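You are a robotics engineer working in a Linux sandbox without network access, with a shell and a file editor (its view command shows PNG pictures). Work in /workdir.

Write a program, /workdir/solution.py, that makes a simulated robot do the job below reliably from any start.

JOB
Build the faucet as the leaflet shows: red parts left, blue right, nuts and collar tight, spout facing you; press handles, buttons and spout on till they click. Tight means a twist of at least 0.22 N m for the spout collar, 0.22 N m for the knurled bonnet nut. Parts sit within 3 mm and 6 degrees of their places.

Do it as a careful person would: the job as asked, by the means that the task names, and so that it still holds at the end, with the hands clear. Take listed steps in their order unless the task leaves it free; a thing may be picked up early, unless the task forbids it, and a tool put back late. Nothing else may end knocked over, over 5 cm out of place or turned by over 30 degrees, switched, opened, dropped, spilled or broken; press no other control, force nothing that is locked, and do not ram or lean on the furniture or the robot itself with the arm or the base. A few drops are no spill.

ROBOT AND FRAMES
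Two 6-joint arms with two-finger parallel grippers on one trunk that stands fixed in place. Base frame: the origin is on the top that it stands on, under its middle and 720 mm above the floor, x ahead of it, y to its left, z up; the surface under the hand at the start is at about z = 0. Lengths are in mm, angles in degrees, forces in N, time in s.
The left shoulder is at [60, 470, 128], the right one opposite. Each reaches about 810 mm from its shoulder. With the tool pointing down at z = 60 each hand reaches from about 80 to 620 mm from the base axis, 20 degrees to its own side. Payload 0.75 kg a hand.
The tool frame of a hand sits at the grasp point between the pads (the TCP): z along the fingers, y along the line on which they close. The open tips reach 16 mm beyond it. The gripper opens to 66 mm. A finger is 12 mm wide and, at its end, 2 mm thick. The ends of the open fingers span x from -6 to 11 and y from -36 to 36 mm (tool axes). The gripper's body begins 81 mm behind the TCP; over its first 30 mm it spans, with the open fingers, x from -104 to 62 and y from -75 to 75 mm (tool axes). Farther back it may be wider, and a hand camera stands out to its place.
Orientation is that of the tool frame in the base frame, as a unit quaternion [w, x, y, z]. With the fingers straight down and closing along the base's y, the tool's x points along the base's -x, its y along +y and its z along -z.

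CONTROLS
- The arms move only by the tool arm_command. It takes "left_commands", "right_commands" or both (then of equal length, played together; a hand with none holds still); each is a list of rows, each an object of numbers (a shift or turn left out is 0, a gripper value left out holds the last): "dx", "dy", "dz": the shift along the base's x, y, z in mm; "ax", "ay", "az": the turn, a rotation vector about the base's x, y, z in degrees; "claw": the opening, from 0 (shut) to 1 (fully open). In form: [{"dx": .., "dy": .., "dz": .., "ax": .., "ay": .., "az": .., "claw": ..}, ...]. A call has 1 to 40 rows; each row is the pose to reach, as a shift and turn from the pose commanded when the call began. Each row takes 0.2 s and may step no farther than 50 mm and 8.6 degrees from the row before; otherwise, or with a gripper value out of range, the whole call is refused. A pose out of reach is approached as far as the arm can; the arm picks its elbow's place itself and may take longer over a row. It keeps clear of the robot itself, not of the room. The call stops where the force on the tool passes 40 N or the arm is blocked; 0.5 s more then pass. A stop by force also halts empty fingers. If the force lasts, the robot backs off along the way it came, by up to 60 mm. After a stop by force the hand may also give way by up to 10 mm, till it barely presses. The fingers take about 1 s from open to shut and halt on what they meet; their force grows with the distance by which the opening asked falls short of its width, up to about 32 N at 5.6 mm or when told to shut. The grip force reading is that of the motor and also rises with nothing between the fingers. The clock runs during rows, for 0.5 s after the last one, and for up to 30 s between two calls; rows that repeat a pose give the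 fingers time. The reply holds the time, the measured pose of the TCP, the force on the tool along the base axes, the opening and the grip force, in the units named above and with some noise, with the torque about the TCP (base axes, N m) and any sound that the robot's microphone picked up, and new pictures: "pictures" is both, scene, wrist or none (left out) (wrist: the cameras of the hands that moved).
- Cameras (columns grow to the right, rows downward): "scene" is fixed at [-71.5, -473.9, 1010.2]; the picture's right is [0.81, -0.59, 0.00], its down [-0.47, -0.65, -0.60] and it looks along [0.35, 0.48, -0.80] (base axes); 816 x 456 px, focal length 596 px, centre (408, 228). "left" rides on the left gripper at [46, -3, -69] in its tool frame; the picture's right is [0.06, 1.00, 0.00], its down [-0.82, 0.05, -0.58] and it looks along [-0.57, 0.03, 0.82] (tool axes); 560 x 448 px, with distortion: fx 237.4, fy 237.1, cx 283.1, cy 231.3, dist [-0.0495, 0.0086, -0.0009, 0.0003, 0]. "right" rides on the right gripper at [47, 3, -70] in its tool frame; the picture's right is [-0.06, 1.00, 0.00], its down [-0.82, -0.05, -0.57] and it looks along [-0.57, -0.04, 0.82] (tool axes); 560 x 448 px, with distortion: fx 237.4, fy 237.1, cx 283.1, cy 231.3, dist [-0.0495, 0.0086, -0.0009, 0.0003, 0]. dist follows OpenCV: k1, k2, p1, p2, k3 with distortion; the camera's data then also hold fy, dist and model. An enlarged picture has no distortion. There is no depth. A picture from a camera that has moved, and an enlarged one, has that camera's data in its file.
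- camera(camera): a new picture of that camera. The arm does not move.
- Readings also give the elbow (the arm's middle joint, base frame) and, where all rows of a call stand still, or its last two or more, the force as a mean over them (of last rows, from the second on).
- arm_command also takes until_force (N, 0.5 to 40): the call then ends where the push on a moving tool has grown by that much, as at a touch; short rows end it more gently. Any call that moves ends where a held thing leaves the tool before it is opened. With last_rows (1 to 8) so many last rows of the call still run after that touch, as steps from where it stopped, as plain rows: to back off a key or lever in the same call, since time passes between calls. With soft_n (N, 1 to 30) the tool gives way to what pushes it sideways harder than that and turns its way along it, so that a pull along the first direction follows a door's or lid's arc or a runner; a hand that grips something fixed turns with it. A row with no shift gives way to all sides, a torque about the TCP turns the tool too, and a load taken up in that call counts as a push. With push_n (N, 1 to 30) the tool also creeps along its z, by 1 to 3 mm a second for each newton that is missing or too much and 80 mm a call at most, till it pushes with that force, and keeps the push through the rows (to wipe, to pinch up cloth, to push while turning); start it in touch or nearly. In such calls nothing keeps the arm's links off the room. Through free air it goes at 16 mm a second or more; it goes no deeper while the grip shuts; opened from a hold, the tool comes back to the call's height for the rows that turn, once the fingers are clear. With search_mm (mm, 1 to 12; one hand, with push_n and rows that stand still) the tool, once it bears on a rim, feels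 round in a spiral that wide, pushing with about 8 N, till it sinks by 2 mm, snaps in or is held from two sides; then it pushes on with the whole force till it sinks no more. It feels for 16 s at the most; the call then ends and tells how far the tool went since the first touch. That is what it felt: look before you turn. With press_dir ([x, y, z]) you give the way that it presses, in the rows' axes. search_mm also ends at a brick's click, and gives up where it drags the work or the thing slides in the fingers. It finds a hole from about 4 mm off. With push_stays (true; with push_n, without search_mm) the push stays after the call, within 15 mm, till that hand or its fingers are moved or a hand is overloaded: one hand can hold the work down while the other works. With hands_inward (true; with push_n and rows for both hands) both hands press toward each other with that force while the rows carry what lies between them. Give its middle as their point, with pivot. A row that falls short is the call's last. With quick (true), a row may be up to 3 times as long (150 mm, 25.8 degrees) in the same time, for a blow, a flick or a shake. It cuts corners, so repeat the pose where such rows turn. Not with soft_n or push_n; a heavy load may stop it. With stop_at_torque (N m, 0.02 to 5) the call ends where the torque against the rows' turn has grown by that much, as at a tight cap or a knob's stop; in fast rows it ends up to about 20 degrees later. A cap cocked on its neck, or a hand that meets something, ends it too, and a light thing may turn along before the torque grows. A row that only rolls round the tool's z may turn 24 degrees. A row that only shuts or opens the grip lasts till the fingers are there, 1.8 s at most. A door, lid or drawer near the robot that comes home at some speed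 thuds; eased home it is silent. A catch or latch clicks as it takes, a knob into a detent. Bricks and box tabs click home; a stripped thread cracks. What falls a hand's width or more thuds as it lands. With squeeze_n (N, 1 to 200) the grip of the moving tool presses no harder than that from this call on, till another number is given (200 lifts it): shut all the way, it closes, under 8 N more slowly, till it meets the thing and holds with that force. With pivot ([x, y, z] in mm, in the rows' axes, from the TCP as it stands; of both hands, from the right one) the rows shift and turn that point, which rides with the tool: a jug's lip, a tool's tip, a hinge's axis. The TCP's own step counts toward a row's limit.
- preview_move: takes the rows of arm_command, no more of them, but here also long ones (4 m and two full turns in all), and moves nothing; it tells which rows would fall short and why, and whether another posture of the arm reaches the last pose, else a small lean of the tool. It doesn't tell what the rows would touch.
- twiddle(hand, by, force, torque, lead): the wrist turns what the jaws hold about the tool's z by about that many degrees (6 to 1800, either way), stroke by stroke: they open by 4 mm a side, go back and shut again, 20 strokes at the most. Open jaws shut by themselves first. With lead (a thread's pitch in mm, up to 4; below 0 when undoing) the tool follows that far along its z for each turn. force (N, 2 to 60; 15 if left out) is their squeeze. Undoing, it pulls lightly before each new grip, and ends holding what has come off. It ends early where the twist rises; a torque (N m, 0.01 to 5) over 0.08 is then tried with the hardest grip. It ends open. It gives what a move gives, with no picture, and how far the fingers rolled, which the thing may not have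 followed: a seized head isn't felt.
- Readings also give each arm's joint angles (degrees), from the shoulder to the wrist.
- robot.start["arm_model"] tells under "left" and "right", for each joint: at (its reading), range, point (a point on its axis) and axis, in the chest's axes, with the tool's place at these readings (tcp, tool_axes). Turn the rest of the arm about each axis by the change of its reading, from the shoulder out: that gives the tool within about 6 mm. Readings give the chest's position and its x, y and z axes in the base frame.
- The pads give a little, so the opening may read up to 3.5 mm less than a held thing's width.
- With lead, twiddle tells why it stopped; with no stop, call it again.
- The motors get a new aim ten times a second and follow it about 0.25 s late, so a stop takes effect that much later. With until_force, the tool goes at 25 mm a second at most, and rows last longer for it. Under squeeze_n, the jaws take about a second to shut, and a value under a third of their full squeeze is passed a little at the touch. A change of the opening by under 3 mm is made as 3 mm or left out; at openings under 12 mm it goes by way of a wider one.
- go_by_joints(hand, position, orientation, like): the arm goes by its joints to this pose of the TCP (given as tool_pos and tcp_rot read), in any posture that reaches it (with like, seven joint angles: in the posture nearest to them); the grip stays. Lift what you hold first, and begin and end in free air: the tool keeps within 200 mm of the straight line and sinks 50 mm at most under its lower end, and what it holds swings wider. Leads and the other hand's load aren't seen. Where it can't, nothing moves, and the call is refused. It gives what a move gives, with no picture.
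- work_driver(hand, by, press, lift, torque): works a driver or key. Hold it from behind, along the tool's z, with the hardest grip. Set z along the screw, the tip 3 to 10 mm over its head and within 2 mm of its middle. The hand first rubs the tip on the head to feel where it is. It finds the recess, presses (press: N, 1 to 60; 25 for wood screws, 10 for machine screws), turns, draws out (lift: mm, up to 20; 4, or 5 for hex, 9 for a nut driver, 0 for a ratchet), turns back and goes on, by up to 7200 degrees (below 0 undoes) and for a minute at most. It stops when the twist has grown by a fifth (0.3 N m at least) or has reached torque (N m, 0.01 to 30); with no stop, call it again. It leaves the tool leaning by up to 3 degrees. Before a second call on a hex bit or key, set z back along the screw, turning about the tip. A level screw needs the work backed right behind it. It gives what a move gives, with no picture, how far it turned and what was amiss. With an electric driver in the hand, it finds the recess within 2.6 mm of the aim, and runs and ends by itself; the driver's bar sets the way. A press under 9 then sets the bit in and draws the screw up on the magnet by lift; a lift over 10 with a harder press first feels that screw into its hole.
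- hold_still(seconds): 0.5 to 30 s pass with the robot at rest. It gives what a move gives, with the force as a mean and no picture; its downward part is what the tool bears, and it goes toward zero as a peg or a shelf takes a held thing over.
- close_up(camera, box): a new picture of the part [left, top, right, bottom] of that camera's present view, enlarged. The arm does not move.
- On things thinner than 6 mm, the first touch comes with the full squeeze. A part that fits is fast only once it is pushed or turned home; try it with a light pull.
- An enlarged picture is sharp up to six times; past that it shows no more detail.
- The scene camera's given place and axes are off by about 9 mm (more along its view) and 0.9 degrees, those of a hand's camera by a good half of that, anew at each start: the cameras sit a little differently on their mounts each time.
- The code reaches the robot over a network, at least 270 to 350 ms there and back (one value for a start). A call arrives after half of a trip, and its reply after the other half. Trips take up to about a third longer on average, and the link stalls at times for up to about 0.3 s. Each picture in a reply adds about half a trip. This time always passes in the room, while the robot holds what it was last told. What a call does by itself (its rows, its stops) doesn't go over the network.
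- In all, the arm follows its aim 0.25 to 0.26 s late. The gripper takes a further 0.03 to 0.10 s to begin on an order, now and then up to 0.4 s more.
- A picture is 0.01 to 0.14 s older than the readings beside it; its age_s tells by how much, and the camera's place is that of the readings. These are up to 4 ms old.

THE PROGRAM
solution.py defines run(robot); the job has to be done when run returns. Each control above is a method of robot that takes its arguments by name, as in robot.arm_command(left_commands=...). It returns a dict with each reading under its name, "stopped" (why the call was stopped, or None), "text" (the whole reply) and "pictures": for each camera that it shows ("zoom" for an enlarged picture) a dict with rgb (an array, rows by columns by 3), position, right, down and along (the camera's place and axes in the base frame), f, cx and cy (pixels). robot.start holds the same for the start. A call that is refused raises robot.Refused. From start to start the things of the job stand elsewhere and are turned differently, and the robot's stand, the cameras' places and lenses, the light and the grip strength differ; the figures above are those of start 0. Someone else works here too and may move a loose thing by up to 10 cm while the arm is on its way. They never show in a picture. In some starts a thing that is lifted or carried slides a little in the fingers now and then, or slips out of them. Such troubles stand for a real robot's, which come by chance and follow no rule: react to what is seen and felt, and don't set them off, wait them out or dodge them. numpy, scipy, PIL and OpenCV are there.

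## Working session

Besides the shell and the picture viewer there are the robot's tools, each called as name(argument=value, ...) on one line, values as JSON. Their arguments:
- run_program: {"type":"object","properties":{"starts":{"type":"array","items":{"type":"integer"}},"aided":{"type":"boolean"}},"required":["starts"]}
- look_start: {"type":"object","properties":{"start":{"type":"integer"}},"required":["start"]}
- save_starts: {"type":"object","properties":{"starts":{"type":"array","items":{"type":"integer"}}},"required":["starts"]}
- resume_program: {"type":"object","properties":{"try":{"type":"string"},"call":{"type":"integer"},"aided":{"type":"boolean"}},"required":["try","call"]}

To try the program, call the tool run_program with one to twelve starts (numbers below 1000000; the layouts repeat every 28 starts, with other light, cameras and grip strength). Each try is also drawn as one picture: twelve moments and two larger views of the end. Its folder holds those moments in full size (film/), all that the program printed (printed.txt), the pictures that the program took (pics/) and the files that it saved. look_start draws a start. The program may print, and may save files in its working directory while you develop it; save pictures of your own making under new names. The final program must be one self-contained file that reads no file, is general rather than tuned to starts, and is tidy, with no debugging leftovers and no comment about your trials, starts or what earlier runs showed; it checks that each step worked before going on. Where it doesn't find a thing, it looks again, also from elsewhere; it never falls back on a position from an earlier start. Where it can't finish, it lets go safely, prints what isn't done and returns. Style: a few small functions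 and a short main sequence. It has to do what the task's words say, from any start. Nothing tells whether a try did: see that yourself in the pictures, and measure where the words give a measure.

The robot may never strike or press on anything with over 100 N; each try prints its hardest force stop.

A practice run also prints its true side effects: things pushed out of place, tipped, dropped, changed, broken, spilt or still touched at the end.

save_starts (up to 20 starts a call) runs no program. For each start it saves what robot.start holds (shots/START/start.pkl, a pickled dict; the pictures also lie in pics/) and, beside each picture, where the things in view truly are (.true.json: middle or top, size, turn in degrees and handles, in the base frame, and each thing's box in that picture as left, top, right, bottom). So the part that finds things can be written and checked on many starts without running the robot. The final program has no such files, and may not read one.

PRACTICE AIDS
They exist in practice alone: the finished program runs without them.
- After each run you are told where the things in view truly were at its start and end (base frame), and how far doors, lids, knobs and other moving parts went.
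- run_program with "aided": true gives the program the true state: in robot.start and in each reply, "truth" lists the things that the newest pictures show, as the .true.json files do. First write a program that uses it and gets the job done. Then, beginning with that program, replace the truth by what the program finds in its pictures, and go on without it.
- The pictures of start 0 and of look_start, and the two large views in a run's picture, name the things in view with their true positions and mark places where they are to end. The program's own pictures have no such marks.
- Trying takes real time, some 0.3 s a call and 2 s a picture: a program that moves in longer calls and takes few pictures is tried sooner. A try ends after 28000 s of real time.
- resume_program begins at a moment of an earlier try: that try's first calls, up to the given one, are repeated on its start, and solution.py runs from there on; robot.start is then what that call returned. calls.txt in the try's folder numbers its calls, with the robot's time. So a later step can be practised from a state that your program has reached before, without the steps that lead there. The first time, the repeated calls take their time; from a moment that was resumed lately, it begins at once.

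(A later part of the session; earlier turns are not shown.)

View /workdir/runs/003_start0/pics/001_zoom.png

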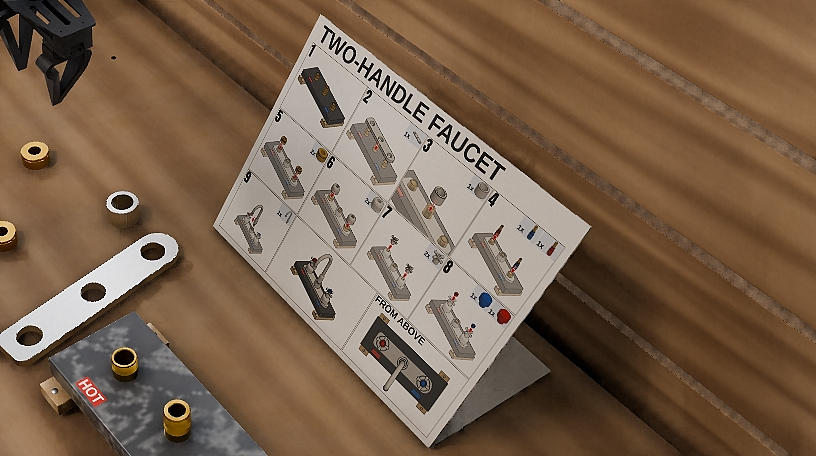

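View /workdir/runs/003_start0/pics/002_zoom.png

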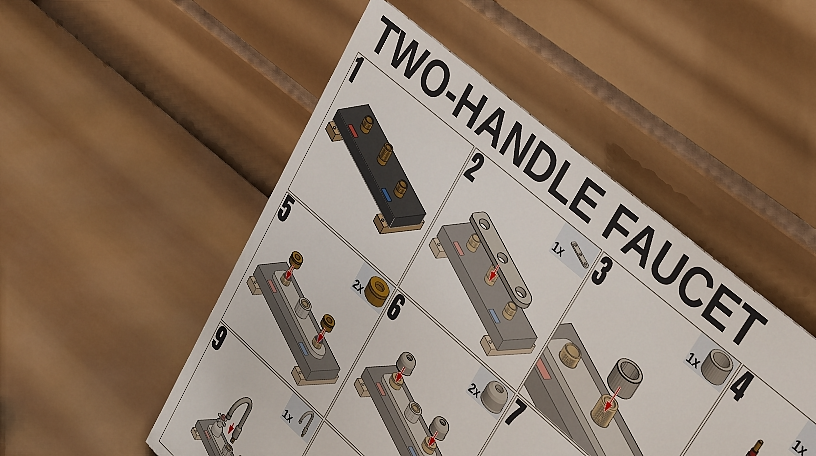

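View /workdir/runs/003_start0/pics/003_zoom.png

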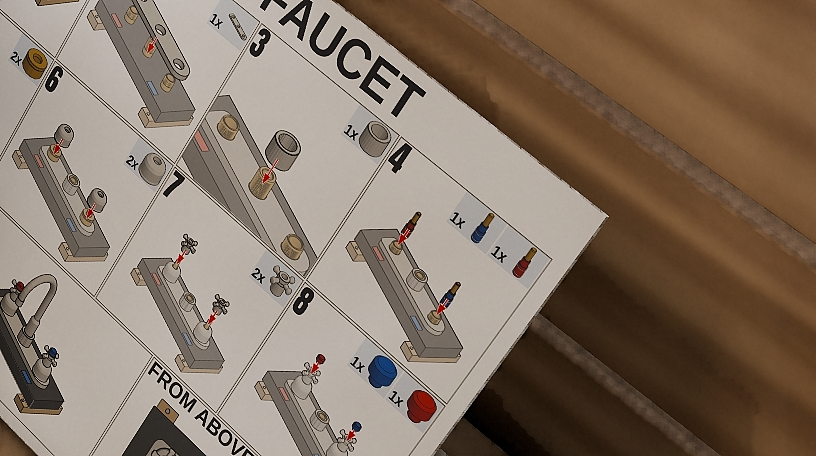

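View /workdir/runs/003_start0/pics/004_zoom.png

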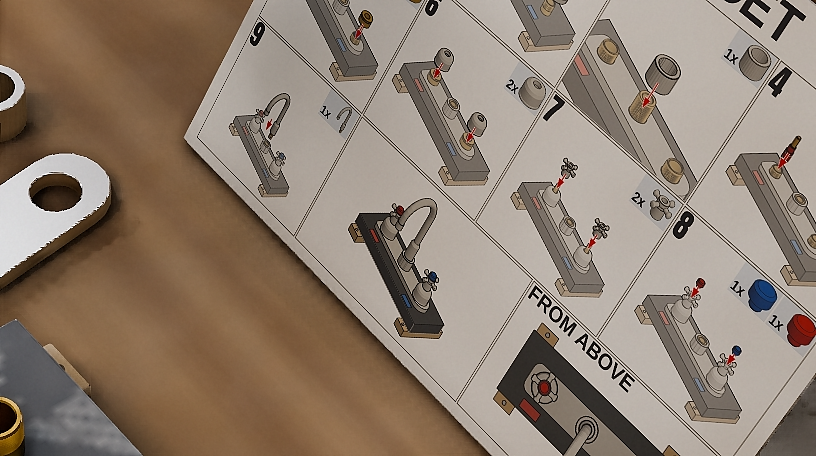

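View /workdir/runs/003_start0/pics/005_zoom.png

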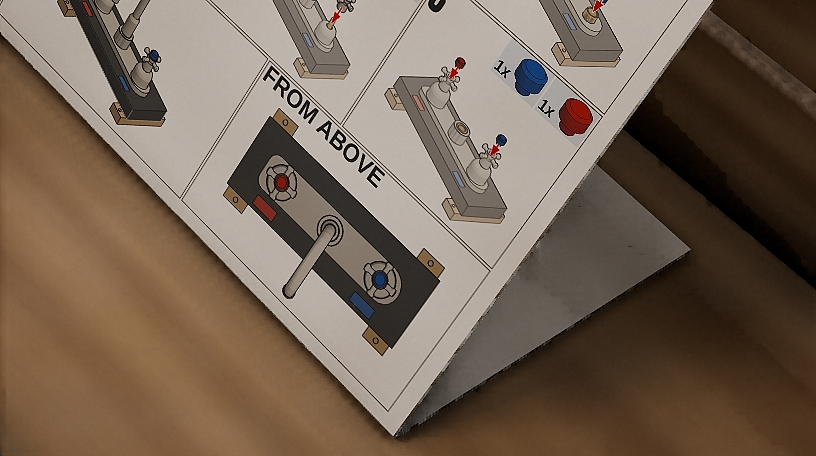

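View /workdir/runs/003_start0/pics/006_zoom.png

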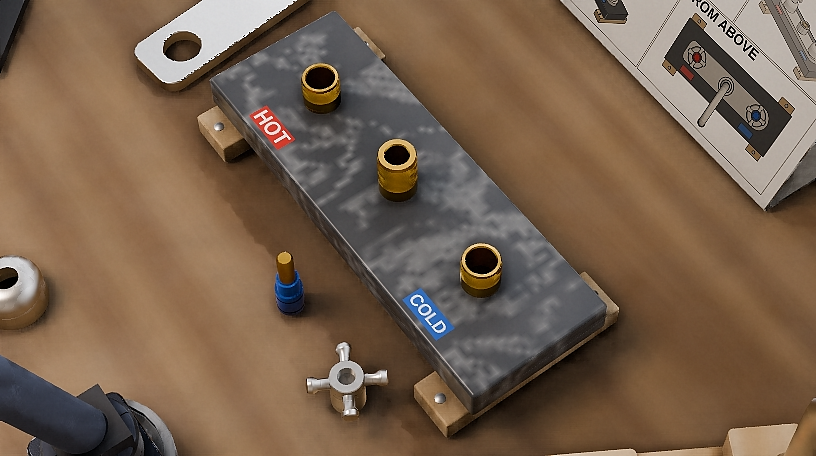

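View /workdir/runs/003_start0/pics/007_zoom.png

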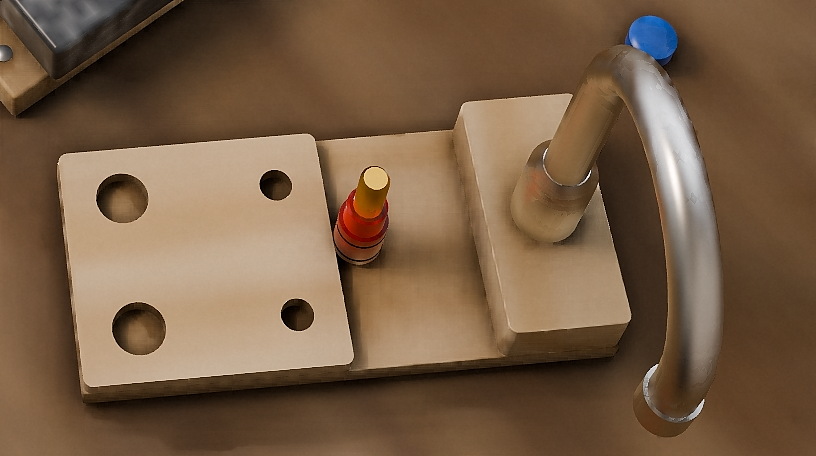

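View /workdir/runs/003_start0/film.png

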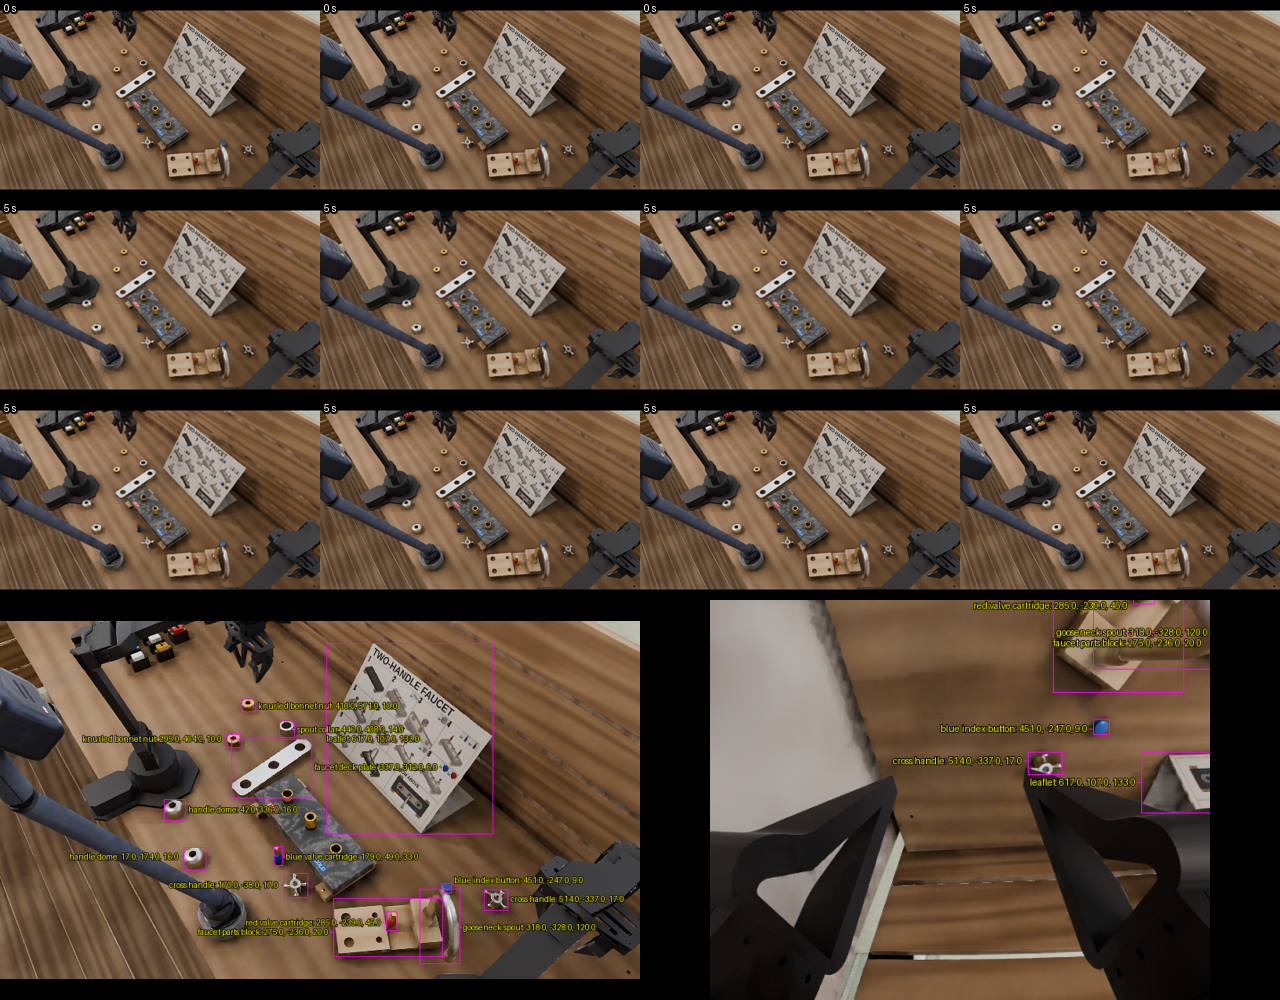

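```bash
cd /workdir; mkdir -p dev out; cat > dev/tab.py <<'EOF'
import json,pickle
short={'faucet deck plate':'plate','red valve cartridge':'Rc','blue valve cartridge':'Bc','handle dome':'dome','spout collar':'col','knurled bonnet nut':'nut','cross handle':'X','blue index button':'Bb','red index button':'Rb','gooseneck spout':'sp','faucet parts block':'blk','leaflet':'leaf'}
for s in range(28):
    t=json.load(open(f'shots/{s}/pics/000_scene.true.json'))['things']
    d=pickle.load(open(f'shots/{s}/start.pkl','rb'))
    t.sort(key=lambda x:short.get(x['name'],x['name']))
    print(s,' '.join(f"{short.get(x['name'],x['name'])}({x['centre'][0]:.0f},{x['centre'][1]:.0f},{x['foot_top_z'][0]:.0f}" +(f",y{x['yaw']:.0f}" if short.get(x['name']) in('plate','sp','blk','leaf') else '')+(f",T{x['tilt']:.0f}" if x['tilt'] else '')+')'+('' if 'box' in x else '*') for x in t))
EOF
python3 dev/tab.py
python3 - <<'EOF'
import cv2,numpy as np
for k in range(0,28,6):
    ims=[]
    for s in range(k,k+6):
        im=cv2.imread(f'/workdir/shots/{s}/pics/000_scene.png'); cv2.putText(im,str(s),(5,25),0,1,(0,255,0),2); ims.append(im)
    cv2.imwrite(f'/workdir/out/m{k}.jpg',np.vstack([np.hstack(ims[i:i+2]) for i in (0,2,4)]),[1,90])
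EOF
```

```text
0 Bb(451,-247,0) Bc(179,49,0) Rc(285,-239,12) X(514,-337,0) X(170,-38,0) blk(275,-236,0,y-121) col(446,408,0) dome(17,174,0) dome(42,336,0) leaf(617,107,0,y-92) nut(410,571,0) nut(295,464,0) plate(337,312,0,y7) sp(318,-328,10,y-31,T2)
1 Bb(166,-591,0) Bc(188,-376,0) Rb(411,-276,0)* Rc(171,-252,0) X(488,-489,0) X(267,-626,0) blk(310,-391,0,y-94) col(429,24,0) dome(126,229,0) dome(157,65,0) leaf(583,-7,0,y-87) nut(336,145,0) nut(414,200,0) plate(339,391,0,y-3) sp(391,-453,10,y-4,T2)
2 Bb(131,-268,0) Bc(356,-435,0) Rb(256,-334,0) Rc(141,-65,0) X(39,-290,0) X(372,-106,0) blk(294,-241,0,y-81) col(376,147,0)* dome(109,-8,0) dome(495,430,0) leaf(542,38,0,y-90) nut(297,416,0) nut(388,362,0) plate(86,259,0,y168) sp(387,-282,10,y9,T2)
3 Bc(191,-542,0) Rc(381,-338,0) X(207,-671,0) X(301,-674,0) blk(347,-540,0,y-88) col(364,185,0) dome(78,-196,0) dome(147,59,0) leaf(578,-190,0,y-91) nut(238,176,0) nut(486,265,0) plate(391,-118,0,y-97) sp(434,-593,10,y2,T2)
4 Bb(161,-265,0) Bc(360,-254,0) Rb(453,-412,0) Rc(168,-352,0) X(443,-750,0) X(127,-635,0) blk(380,-529,0,y-99) col(452,35,0) dome(259,122,0) dome(441,-190,0) leaf(607,-195,0,y-91) nut(98,161,0) nut(384,177,0) plate(261,-8,0,y-10) sp(455,-598,10,y-9,T2)
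5 Bb(350,52,0) Bc(426,-229,0) Rb(305,-367,0) Rc(218,-248,0) X(77,-91,0) X(391,-18,0) blk(262,-181,0,y-88) col(453,463,0) dome(358,474,0) dome(392,173,0) nut(225,470,0) nut(303,605,0) plate(63,209,0,y-112) sp(348,-235,10,y2,T2)
6 Bc(286,-418,0) Rb(480,-172,0)* Rc(152,-172,0) X(452,-66,0) X(196,-357,0) blk(317,-218,0,y-88) col(558,352,0) dome(450,55,0) dome(161,198,0) nut(220,464,0) nut(383,451,0) plate(328,343,0,y-1) sp(405,-271,10,y2,T2)
7 Bb(163,-360,0) Bc(229,-396,0) Rb(456,-182,0) Rc(283,-397,0) X(93,-260,0) X(434,-58,0) blk(320,-210,0,y-90) col(484,322,0) dome(422,129,0) dome(216,572,0) leaf(624,102,0,y-90) nut(238,498,0) nut(510,384,0) plate(257,357,0,y11) sp(405,-266,10,y0,T2)
8 Bb(488,-354,0) Bc(287,-404,0) Rb(177,-407,0)* Rc(449,-288,0) X(480,-511,0) X(405,-32,0)* blk(274,-311,0,y-88) col(519,308,0) dome(453,115,0) dome(61,130,0) leaf(615,0,0,y-89) nut(146,303,0) nut(450,376,0)* plate(338,230,0,y-180) sp(360,-364,10,y2,T2)
9 Bb(426,-390,0) Bc(293,-372,0) Rb(202,-135,0) Rc(357,-131,0) X(32,-191,0) X(493,-201,0) blk(315,-225,0,y-85) col(387,483,0) dome(271,554,0) dome(446,388,0) leaf(623,102,0,y-90) nut(210,444,0) nut(472,541,0) plate(276,284,0,y6) sp(404,-274,10,y5,T2)
10 Bb(149,-343,0)* Bc(466,-370,0) Rb(289,-225,0)* Rc(399,-124,0) X(258,-420,0) X(336,-519,0) blk(321,-308,0,y-89) col(429,271,0) dome(405,77,0) dome(389,-39,0)* leaf(587,-106,0,y-84) nut(190,430,0) nut(375,358,0) plate(230,282,0,y-178) sp(407,-363,10,y1,T2)
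11 Bb(318,-232,0) Bc(386,-335,0) Rb(339,-189,0) Rc(425,-326,0) X(170,-636,0) X(76,-284,0) blk(294,-462,0,y-80) col(386,229,0) dome(105,280,0) dome(109,-22,0) leaf(566,-251,0,y-90) nut(53,130,0) nut(218,157,0) plate(329,41,0,y-11) sp(387,-503,10,y10,T2)
12 Bb(360,-530,0)* Bc(298,-597,0) Rb(389,-503,0,T180)* Rc(220,-464,-4,T90) X(113,-309,0) X(451,-633,0) blk(368,-411,0,y-79) col(405,194,0) dome(494,288,0) dome(118,229,0) leaf(558,-47,0,y-92) nut(300,278,0) nut(242,372,0) plate(226,105,0,y5) sp(462,-449,10,y11,T2)
13 Bb(210,-578,0) Bc(232,-438,0) Rb(242,-707,0) Rc(188,-331,0) X(324,-663,0) blk(320,-510,0,y-90) col(480,169,0) dome(275,121,0) dome(125,-138,0) leaf(558,-297,0,y-91) nut(209,272,0) nut(391,201,0) plate(301,42,0,y-1) sp(405,-566,10,y0,T2)
14 Bb(261,-235,0) Bc(155,-200,0) Rb(417,25,12) Rc(189,-147,0) X(383,-549,0) X(441,-152,0) blk(366,-339,0,y-80) col(257,240,0) dome(466,437,0) dome(34,298,0) leaf(625,-116,0,y-91) nut(206,378,0) nut(395,313,0) plate(436,73,0,y-89) sp(459,-380,10,y10,T2)
15 Bb(403,-187,0)* Bc(169,-102,0) Rb(149,-150,0)* Rc(143,-348,0) X(366,-495,0) X(495,-304,0) blk(311,-311,0,y-94) col(454,253,0) dome(99,156,0) dome(497,397,0) leaf(609,10,0,y-90) nut(298,423,0) nut(287,266,0) plate(415,38,0,y99) sp(392,-372,10,y-4,T2)
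16 Bb(476,-361,0) Bc(487,-223,0) Rb(170,-146,0) Rc(181,-495,0) X(411,-125,0) X(263,-482,0) blk(269,-363,0,y-90) col(472,9,0) dome(349,130,0) dome(149,-71,0) leaf(622,-72,0,y-90) nut(247,364,0) nut(350,203,0) plate(147,170,0,y69) sp(354,-418,10,y0,T2)
17 Bb(342,-583,0) Bc(424,-239,0) Rb(379,-625,0) Rc(144,-568,0) X(211,-607,0) X(485,-425,0) blk(319,-445,0,y-90) col(431,154,0)* dome(309,227,0) dome(406,-152,0) leaf(611,-120,0,y-90) nut(183,201,0) nut(521,192,0) plate(347,60,0,y-1) sp(404,-500,10,y0,T2)
18 Bb(147,-568,0)* Bc(192,-379,0) Rb(387,-304,0) Rc(331,-434,0) X(453,-393,0) blk(302,-545,0,y-106) col(473,78,0) dome(452,-97,0) dome(463,188,0) leaf(613,-250,0,y-88) nut(217,275,0) nut(292,224,0) plate(278,60,0,y-134) sp(368,-622,10,y-16,T2)
19 Bb(459,-411,0) Bc(446,-238,0) Rb(145,-306,0) Rc(257,-504,0) X(94,-119,0) X(537,-296,0) blk(307,-327,0,y-91) col(385,280,0) dome(506,318,0) dome(101,150,0) leaf(600,6,0,y-96) nut(312,325,0) nut(244,442,0) plate(415,82,0,y95) sp(390,-385,10,y-1,T2)
20 Bb(159,-88,0) Bc(456,-163,0) Rb(288,-69,-4,T90) Rc(302,-231,0) X(182,-280,0) X(299,-400,0) col(435,435,0) dome(373,157,0) dome(210,658,0) leaf(546,141,0,y-95) nut(215,486,0) nut(335,511,0) plate(235,317,0,y-4) sp(369,-193,10,y3,T2)
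21 Bb(322,-229,0)* Bc(314,-406,0) Rb(468,-29,0) Rc(135,18,0) X(397,-492,0) X(238,-515,0) blk(320,-310,0,y-90) col(508,327,0) dome(407,-43,0) dome(64,132,0) leaf(626,6,0,y-91) nut(116,348,0) nut(221,410,0) plate(368,204,0,y-17) sp(405,-366,10,y0,T2)
22 Bb(282,-324,0) Bc(221,-605,0) Rb(403,-320,0) Rc(169,-549,0) X(176,-151,0) X(327,-634,0) blk(356,-419,0,y-82) col(448,206,0) dome(309,137,0) dome(271,259,0) leaf(599,-97,0,y-97) nut(123,202,0) nut(245,388,0) plate(421,-8,0,y-88) sp(448,-462,10,y8,T2)
23 Bb(316,-342,0) Bc(409,-367,0) Rb(440,38,0) Rc(408,-31,0) X(217,-317,0) X(559,-257,0) blk(273,-211,0,y-89) col(388,432,0) dome(362,554,0) dome(115,135,0) leaf(595,57,0,y-91) nut(213,475,0) nut(298,435,0) plate(353,322,0,y0) sp(359,-265,10,y1,T2)
24 Bb(269,-441,0) Bc(181,-519,0) Rb(474,-264,0) Rc(281,-551,0)* X(136,-133,0) X(124,-324,0) blk(347,-348,0,y-91) col(539,278,0) dome(114,301,0) dome(426,-66,0) leaf(602,-83,0,y-91) nut(266,278,0) nut(377,351,0) plate(299,167,0,y165) sp(432,-405,10,y-1,T2)
25 Bb(265,-641,0) Bc(326,-538,0) Rb(150,-155,0) Rc(188,-226,0) X(355,-651,0) X(73,-227,0) blk(348,-434,0,y-94) col(499,94,0) dome(402,-221,0) dome(67,130,0) nut(174,152,0) nut(216,225,0) plate(292,36,0,y-12) sp(429,-496,10,y-4,T2)
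26 Bb(321,-491,0) Bc(454,-236,0) Rb(349,-319,12) Rc(199,-115,0) X(248,-490,0) X(78,-126,0) blk(323,-352,0,y-94) col(540,248,0)* dome(176,216,0) dome(268,239,0) leaf(613,-40,0,y-90) nut(337,378,0) nut(340,471,0) plate(426,179,0,y90) sp(404,-414,10,y-4,T2)
27 Bb(504,-477,0) Bc(275,-563,0) Rc(361,-296,0) X(129,-631,0) X(336,-754,0) blk(323,-496,0,y-89) col(444,31,0) dome(117,-78,0) dome(163,11,0) leaf(564,-221,0,y-89) nut(243,248,0) nut(344,124,0) plate(426,225,0,y-91) sp(408,-551,10,y1,T2)
```

View /workdir/out/m0.jpg

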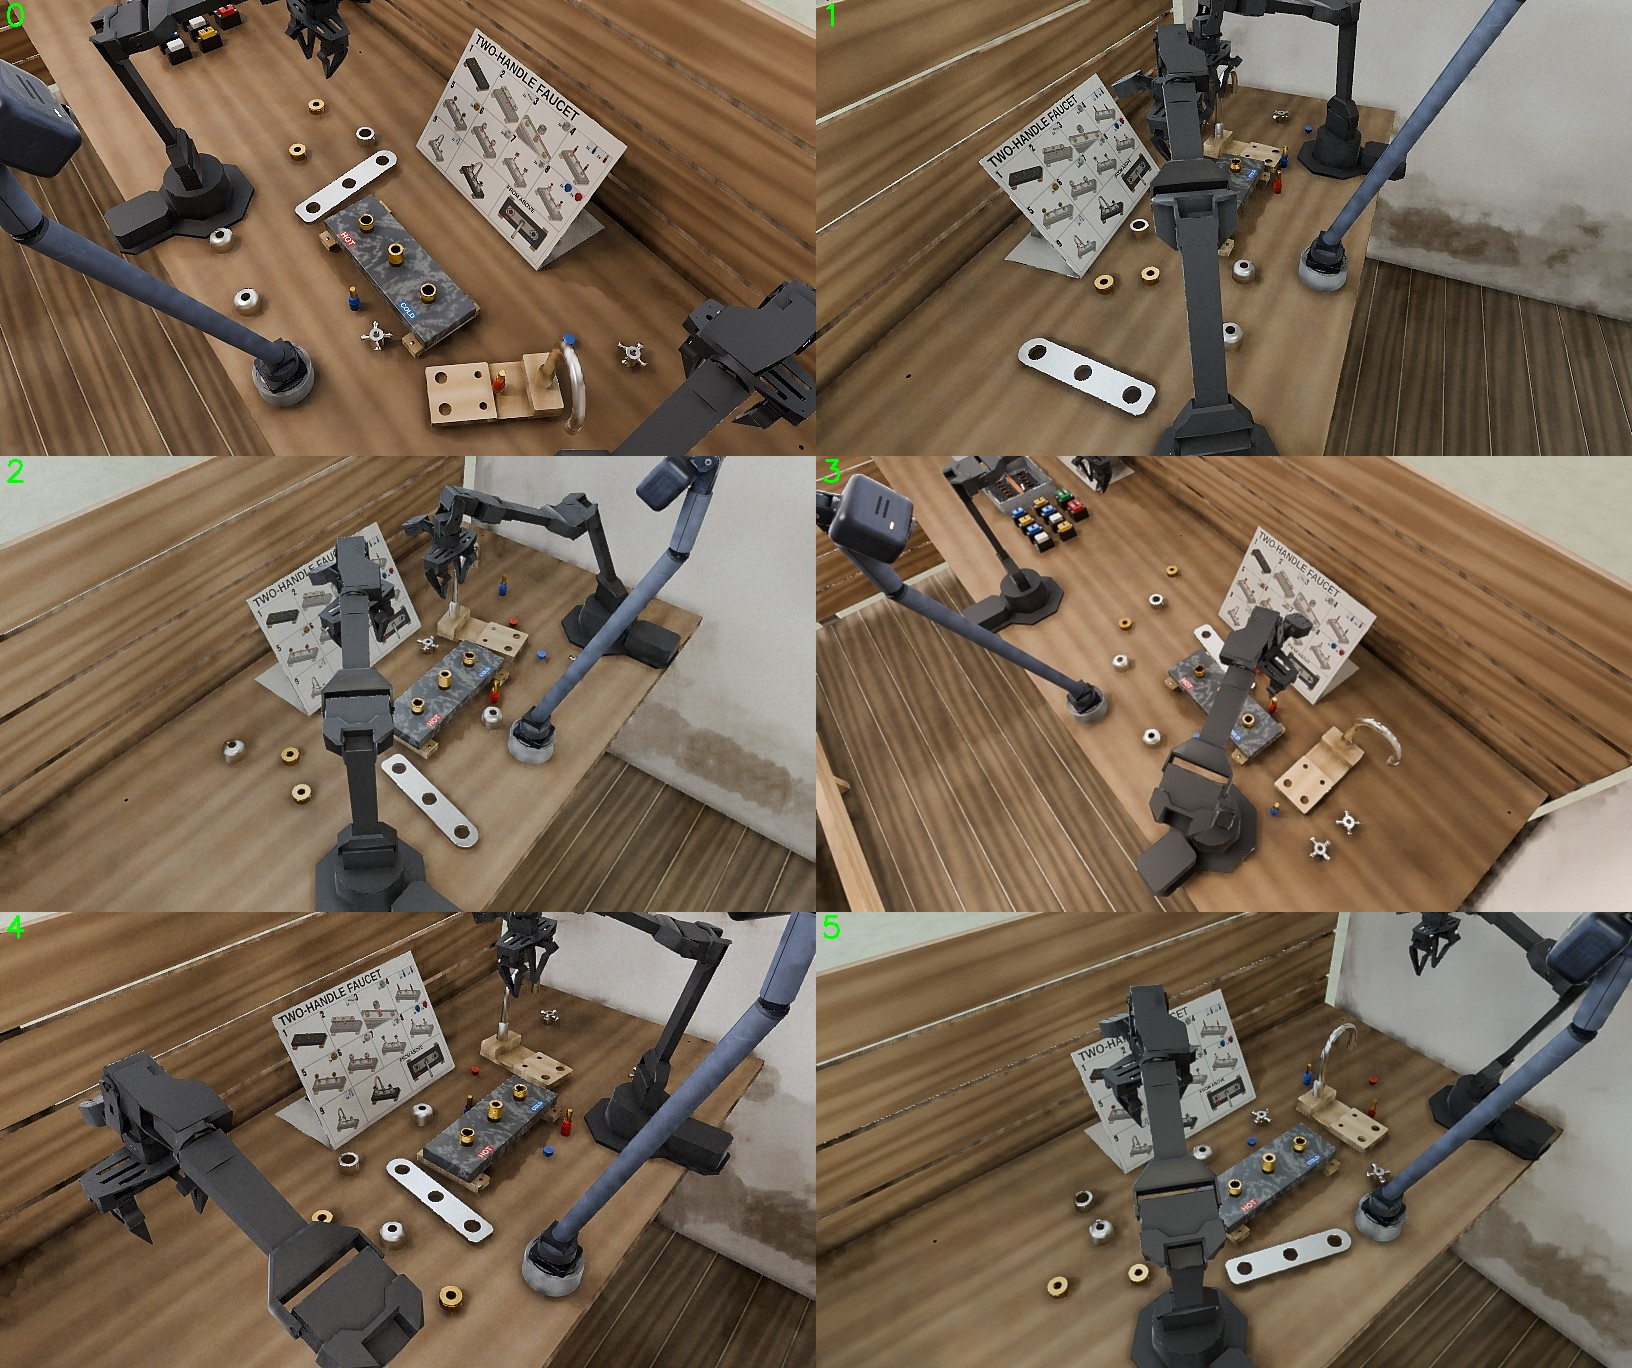

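```bash
cd /workdir; python3 - <<'EOF'
import pickle,numpy as np,json
for s in list(range(40)):
    d=pickle.load(open(f'shots/{s}/start.pkl','rb'))
    p=d['pictures']; m=d['arm_model']
    print(s,'Lsh',m['left']['point'][1],'Rsh',m['right']['point'][1],'ch',d['chest position'],'L',np.round(d['left_tool_pos']),'R',np.round(d['right_tool_pos']),'cam',np.round(p['scene']['position']),round(p['scene']['f']),p['scene']['rgb'].shape[:2],p['left']['f'],p['left']['rgb'].shape[:2])
EOF
```

```text
0 Lsh [60.0, 470.0, 0.0] Rsh [60.0, -470.0, 0.0] ch [-0.0, 0.0, 128.0] L [336. 368. 303.] R [ 397. -469.  298.] cam [ -72. -474. 1010.] 596 (456, 816) 237.4 (448, 560)
1 Lsh [60.0, 470.0, 0.0] Rsh [60.0, -470.0, 0.0] ch [-0.1, -0.0, 127.9] L [281.  63. 279.] R [ 312. -166.  280.] cam [-37. 714. 716.] 457 (456, 816) 237.4 (448, 560)
2 Lsh [60.0, 470.0, 0.0] Rsh [60.0, -470.0, 0.0] ch [-0.2, 0.0, 128.0] L [272. 226. 312.] R [283. -58. 279.] cam [-351.  864. 1097.] 626 (456, 816) 237.4 (448, 560)
3 Lsh [60.0, 470.0, 0.0] Rsh [60.0, -470.0, 0.0] ch [-0.1, -0.2, 128.0] L [397. 470. 275.] R [ 286. -362.  281.] cam [ -82. -671. 1058.] 429 (456, 816) 237.4 (448, 560)
4 Lsh [60.0, 470.0, 0.0] Rsh [60.0, -470.0, 0.0] ch [-0.0, 0.0, 128.0] L [300. 470. 325.] R [ 290. -302.  340.] cam [-230.  681.  876.] 626 (456, 816) 237.4 (448, 560)
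5 Lsh [60.0, 470.0, 0.0] Rsh [60.0, -470.0, 0.0] ch [-0.1, 0.0, 128.3] L [270. 357. 354.] R [ 301. -470.  325.] cam [-278.  683.  920.] 520 (456, 816) 237.4 (448, 560)
6 Lsh [60.0, 470.0, 0.0] Rsh [60.0, -470.0, 0.0] ch [-0.0, 0.3, 128.1] L [284. 308. 320.] R [ 300. -470.  325.] cam [-943. 1284. 1587.] 626 (456, 816) 237.4 (448, 560)
7 Lsh [60.0, 470.0, 0.0] Rsh [60.0, -470.0, 0.0] ch [-0.0, -0.0, 127.8] L [361. 310. 280.] R [ 300. -470.  325.] cam [-179. -380.  991.] 421 (456, 816) 237.4 (448, 560)
8 Lsh [60.0, 470.0, 0.0] Rsh [60.0, -470.0, 0.0] ch [0.0, 0.2, 128.0] L [308. 174. 280.] R [279. -74. 279.] cam [-135. -358. 1492.] 625 (456, 816) 237.4 (448, 560)
9 Lsh [60.0, 470.0, 0.0] Rsh [60.0, -470.0, 0.0] ch [-0.1, -0.1, 127.9] L [349. 364. 281.] R [ 301. -470.  325.] cam [-194. -423.  980.] 534 (456, 816) 237.4 (448, 560)
10 Lsh [60.0, 470.0, 0.0] Rsh [60.0, -470.0, 0.0] ch [0.0, -0.1, 127.9] L [303. 182. 280.] R [285. -50. 279.] cam [-138. -625.  927.] 502 (456, 816) 237.4 (448, 560)
11 Lsh [60.0, 470.0, 0.0] Rsh [60.0, -470.0, 0.0] ch [0.1, -0.0, 128.1] L [397. 471. 276.] R [ 290. -366.  281.] cam [-77. 652. 931.] 530 (456, 816) 237.4 (448, 560)
12 Lsh [60.0, 470.0, 0.0] Rsh [60.0, -470.0, 0.0] ch [0.1, 0.0, 128.0] L [279.  72. 301.] R [ 298. -189.  280.] cam [-725. 1484. 1492.] 626 (456, 816) 237.4 (448, 560)
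13 Lsh [60.0, 470.0, 0.0] Rsh [60.0, -470.0, 0.0] ch [0.1, 0.0, 128.0] L [396. 470. 275.] R [ 350. -295.  281.] cam [-138.  521.  954.] 506 (456, 816) 237.4 (448, 560)
14 Lsh [60.0, 470.0, 0.0] Rsh [60.0, -470.0, 0.0] ch [-0.1, -0.1, 128.0] L [325. 137. 279.] R [281. -65. 279.] cam [-189. -112. 1146.] 610 (456, 816) 237.4 (448, 560)
15 Lsh [60.0, 470.0, 0.0] Rsh [60.0, -470.0, 0.0] ch [0.0, -0.1, 128.0] L [318. 155. 280.] R [274. -91. 280.] cam [-1060.  1194.  1558.] 626 (456, 816) 237.4 (448, 560)
16 Lsh [60.0, 470.0, 0.0] Rsh [60.0, -470.0, 0.0] ch [-0.1, 0.0, 127.9] L [314. 163. 279.] R [ 397. -470.  275.] cam [-238.  488.  797.] 489 (456, 816) 237.4 (448, 560)
17 Lsh [60.0, 470.0, 0.0] Rsh [60.0, -470.0, 0.0] ch [0.1, 0.0, 128.1] L [278.  77. 279.] R [ 287. -207.  312.] cam [  53. -756.  945.] 416 (456, 816) 237.4 (448, 560)
18 Lsh [60.0, 470.0, 0.0] Rsh [60.0, -470.0, 0.0] ch [0.1, -0.1, 128.0] L [300. 470. 325.] R [ 301. -291.  345.] cam [-381.  526.  780.] 623 (456, 816) 237.4 (448, 560)
19 Lsh [60.0, 470.0, 0.0] Rsh [60.0, -470.0, 0.0] ch [-0.1, 0.0, 128.0] L [309. 171. 280.] R [282. -63. 279.] cam [-102. -502. 1002.] 478 (456, 816) 237.4 (448, 560)
20 Lsh [60.0, 470.0, 0.0] Rsh [60.0, -470.0, 0.0] ch [0.1, -0.0, 128.1] L [350. 386. 281.] R [ 301. -470.  325.] cam [-253. -430.  951.] 557 (456, 816) 237.4 (448, 560)
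21 Lsh [60.0, 470.0, 0.0] Rsh [60.0, -470.0, 0.0] ch [-0.1, 0.1, 128.1] L [295. 196. 280.] R [281. -65. 278.] cam [-592.  995. 1321.] 626 (456, 816) 237.4 (448, 560)
22 Lsh [60.0, 470.0, 0.0] Rsh [60.0, -470.0, 0.0] ch [0.0, 0.2, 128.1] L [397. 470. 274.] R [ 347. -293.  280.] cam [-376. -514.  983.] 518 (456, 816) 237.4 (448, 560)
23 Lsh [60.0, 470.0, 0.0] Rsh [60.0, -470.0, 0.0] ch [0.1, -0.0, 128.0] L [352. 286. 280.] R [ 301. -470.  325.] cam [ -27. -455.  996.] 502 (456, 816) 237.4 (448, 560)
24 Lsh [60.0, 470.0, 0.0] Rsh [60.0, -470.0, 0.0] ch [-0.0, -0.1, 127.7] L [270. 103. 279.] R [ 296. -194.  280.] cam [-100.  120. 1454.] 623 (456, 816) 237.4 (448, 560)
25 Lsh [60.0, 470.0, 0.0] Rsh [60.0, -470.0, 0.0] ch [0.0, -0.0, 128.0] L [301. 471. 325.] R [ 263. -326.  353.] cam [-147.  612.  887.] 565 (456, 816) 237.4 (448, 560)
26 Lsh [60.0, 470.0, 0.0] Rsh [60.0, -470.0, 0.0] ch [-0.0, 0.1, 128.0] L [300. 187. 280.] R [273. -94. 279.] cam [ -51. -528.  964.] 452 (456, 816) 237.4 (448, 560)
27 Lsh [60.0, 470.0, 0.0] Rsh [60.0, -470.0, 0.0] ch [0.1, 0.1, 127.9] L [286.  38. 279.] R [ 370. -298.  280.] cam [-357.  360.  844.] 609 (456, 816) 237.4 (448, 560)
28 Lsh [60.0, 470.0, 0.0] Rsh [60.0, -470.0, 0.0] ch [-0.2, -0.2, 128.2] L [239. 344. 362.] R [ 301. -470.  325.] cam [-262. -410.  954.] 626 (456, 816) 237.4 (448, 560)
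29 Lsh [60.0, 470.0, 0.0] Rsh [60.0, -470.0, 0.0] ch [-0.0, 0.0, 127.8] L [274.  90. 280.] R [ 293. -198.  324.] cam [-143. -730.  921.] 468 (456, 816) 237.4 (448, 560)
30 Lsh [60.0, 470.0, 0.0] Rsh [60.0, -470.0, 0.0] ch [-0.1, 0.1, 128.0] L [309. 171. 280.] R [282. -63. 279.] cam [-729. 1065. 1256.] 626 (456, 816) 237.4 (448, 560)
31 Lsh [60.0, 470.0, 0.0] Rsh [60.0, -470.0, 0.0] ch [0.1, 0.0, 128.0] L [397. 470. 275.] R [ 379. -412.  280.] cam [ -47.  440. 1061.] 568 (456, 816) 237.4 (448, 560)
32 Lsh [60.0, 470.0, 0.0] Rsh [60.0, -470.0, 0.0] ch [-0.0, -0.1, 128.0] L [397. 470. 296.] R [ 358. -439.  301.] cam [-132.  430. 1140.] 538 (456, 816) 237.4 (448, 560)
33 Lsh [60.0, 470.0, 0.0] Rsh [60.0, -470.0, 0.0] ch [-0.2, -0.1, 128.1] L [364. 394. 281.] R [ 300. -470.  325.] cam [-60. 702. 995.] 427 (456, 816) 237.4 (448, 560)
34 Lsh [60.0, 470.0, 0.0] Rsh [60.0, -470.0, 0.0] ch [0.1, 0.1, 128.1] L [316. 274. 281.] R [ 301. -470.  325.] cam [-74. 620. 902.] 410 (456, 816) 237.4 (448, 560)
35 Lsh [60.0, 470.0, 0.0] Rsh [60.0, -470.0, 0.0] ch [0.1, -0.0, 127.9] L [319. 316. 281.] R [ 300. -470.  325.] cam [-127. -481.  954.] 415 (456, 816) 237.4 (448, 560)
36 Lsh [60.0, 470.0, 0.0] Rsh [60.0, -470.0, 0.0] ch [0.0, -0.0, 128.0] L [257. 132. 300.] R [279. -74. 279.] cam [-772. 1635. 1321.] 626 (456, 816) 237.4 (448, 560)
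37 Lsh [60.0, 470.0, 0.0] Rsh [60.0, -470.0, 0.0] ch [-0.0, -0.0, 127.9] L [292. 300. 337.] R [ 301. -470.  325.] cam [-186. -354. 1022.] 552 (456, 816) 237.4 (448, 560)
38 Lsh [60.0, 470.0, 0.0] Rsh [60.0, -470.0, 0.0] ch [-0.0, 0.0, 128.1] L [316. 158. 280.] R [276. -83. 279.] cam [ -40.   10. 1156.] 590 (456, 816) 237.4 (448, 560)
39 Lsh [60.0, 470.0, 0.0] Rsh [60.0, -470.0, 0.0] ch [0.1, 0.2, 128.0] L [397. 471. 276.] R [ 371. -447.  281.] cam [-479.  572.  764.] 626 (456, 816) 237.4 (448, 560)
```

View /workdir/out/m12.jpg

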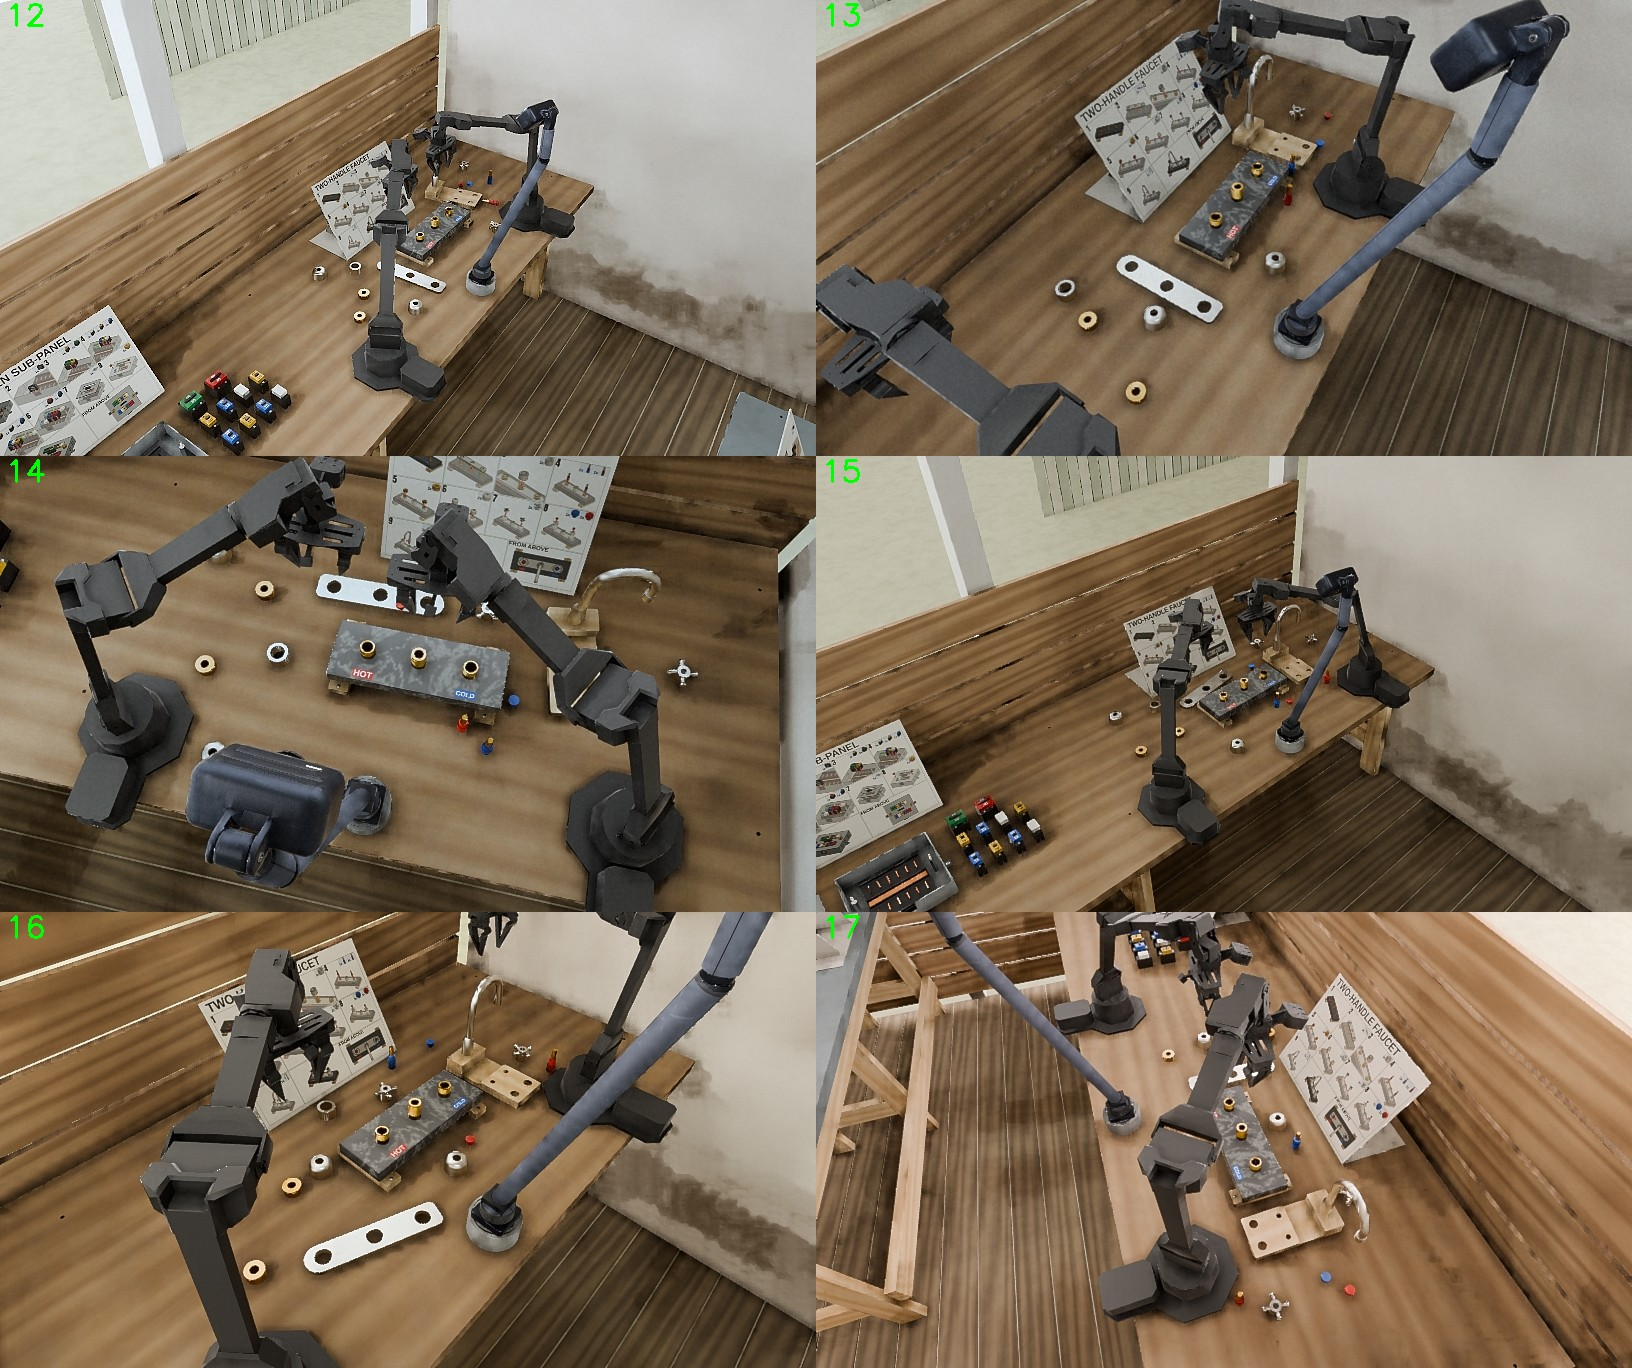

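```bash
cd /workdir; cat > dev/lib0.py <<'EOF'
import numpy as np, pickle, os
from scipy.spatial.transform import Rotation as Rot
def quat(q): return Rot.from_quat([q[1],q[2],q[3],q[0]]).as_matrix()
DOWN=np.diag([-1.,1,-1])
def Rz(a): return Rot.from_euler('z',a,degrees=True).as_matrix()
def Ry(a): return Rot.from_euler('y',a,degrees=True).as_matrix()
def Rx(a): return Rot.from_euler('x',a,degrees=True).as_matrix()
def rv(R): return Rot.from_matrix(R).as_rotvec(degrees=True)
class Bot:
    def __init__(s,robot):
        s.r=robot; s.last=robot.start; s.log=[('start',{},robot.start)]
        s.cmd={h:s.pose(h) for h in('left','right')}
    def pose(s,h): return np.array(s.last[h+'_tool_pos']),quat(s.last[h+'_tcp_rot'])
    def call(s,name,tag=None,**kw):
        r=getattr(s.r,name)(**kw)
        if 'left_tool_pos' in r: s.last=r
        s.log.append((tag or name,kw,r)); return r
    def shift(s,h,d,w=(0,0,0),claw=None,step=30,astep=7,hold=0,tag=None,**kw):
        d=np.array(d,float); w=np.array(w,float)
        n=max(1,int(np.ceil(max(np.linalg.norm(d)/step,np.linalg.norm(w)/astep))))
        rows=[]
        for i in list(range(1,n+1))+[n]*hold:
            t=i/n; row=dict(zip(('dx','dy','dz','ax','ay','az'),map(float,np.r_[d*t,w*t])))
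            if claw is not None: row['claw']=claw
            rows.append(row)
        r=s.call('arm_command',tag,**{h+'_commands':rows},**kw)
        p,R=s.cmd[h]; s.cmd[h]=(p+d,Rot.from_rotvec(w,degrees=True).as_matrix()@R)
        return r
    def goto(s,h,p,R,**kw):
        p0,R0=s.cmd[h]
        return s.shift(h,np.array(p)-p0,rv(R@R0.T),**kw)
    def err(s,h):
        p,R=s.pose(h); pc,Rc=s.cmd[h]
        return np.round(p-pc,1),np.round(rv(R@Rc.T),2)
    def save(s,name='log.pkl'):
        pickle.dump(s.log,open(name,'wb'))
EOF
cat > solution.py <<'EOF'
import sys,os,time
sys.path.insert(0,'/workdir/dev')
from lib0 import *
def run(robot):
    print(os.getcwd())
    b=Bot(robot); h='left'
    def show(t):
        r=b.last
        print(t,r['time'],*b.err(h),r[h+'_force'],r[h+'_moment'],r[h+'_joint angles'],r['stopped'])
    r=b.shift(h,[0,0,0]); print(r['text']); show('still')
    b.goto(h,[300,200,200],DOWN); show('go')
    b.call('hold_still',seconds=1); show('hold')
    b.call('hold_still',seconds=3); show('hold')
    for ax in range(3):
        for d in [1]*6+[-1]*10+[1]*4:
            v=np.zeros(3); v[ax]=d
            b.shift(h,v); print(ax,d,np.round(b.pose(h)[0]-[300,200,200],1),*b.err(h),b.last[h+'_force'])
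    for d in ([20,0,0],[-20,0,0],[0,20,0],[0,-20,0],[0,0,20],[0,0,-20],[0,0,-50],[0,0,50]):
        b.shift(h,d); show(str(d))
        b.call('hold_still',seconds=1); show('hold')
    b.save()
EOF
```

```text
(no output)
```

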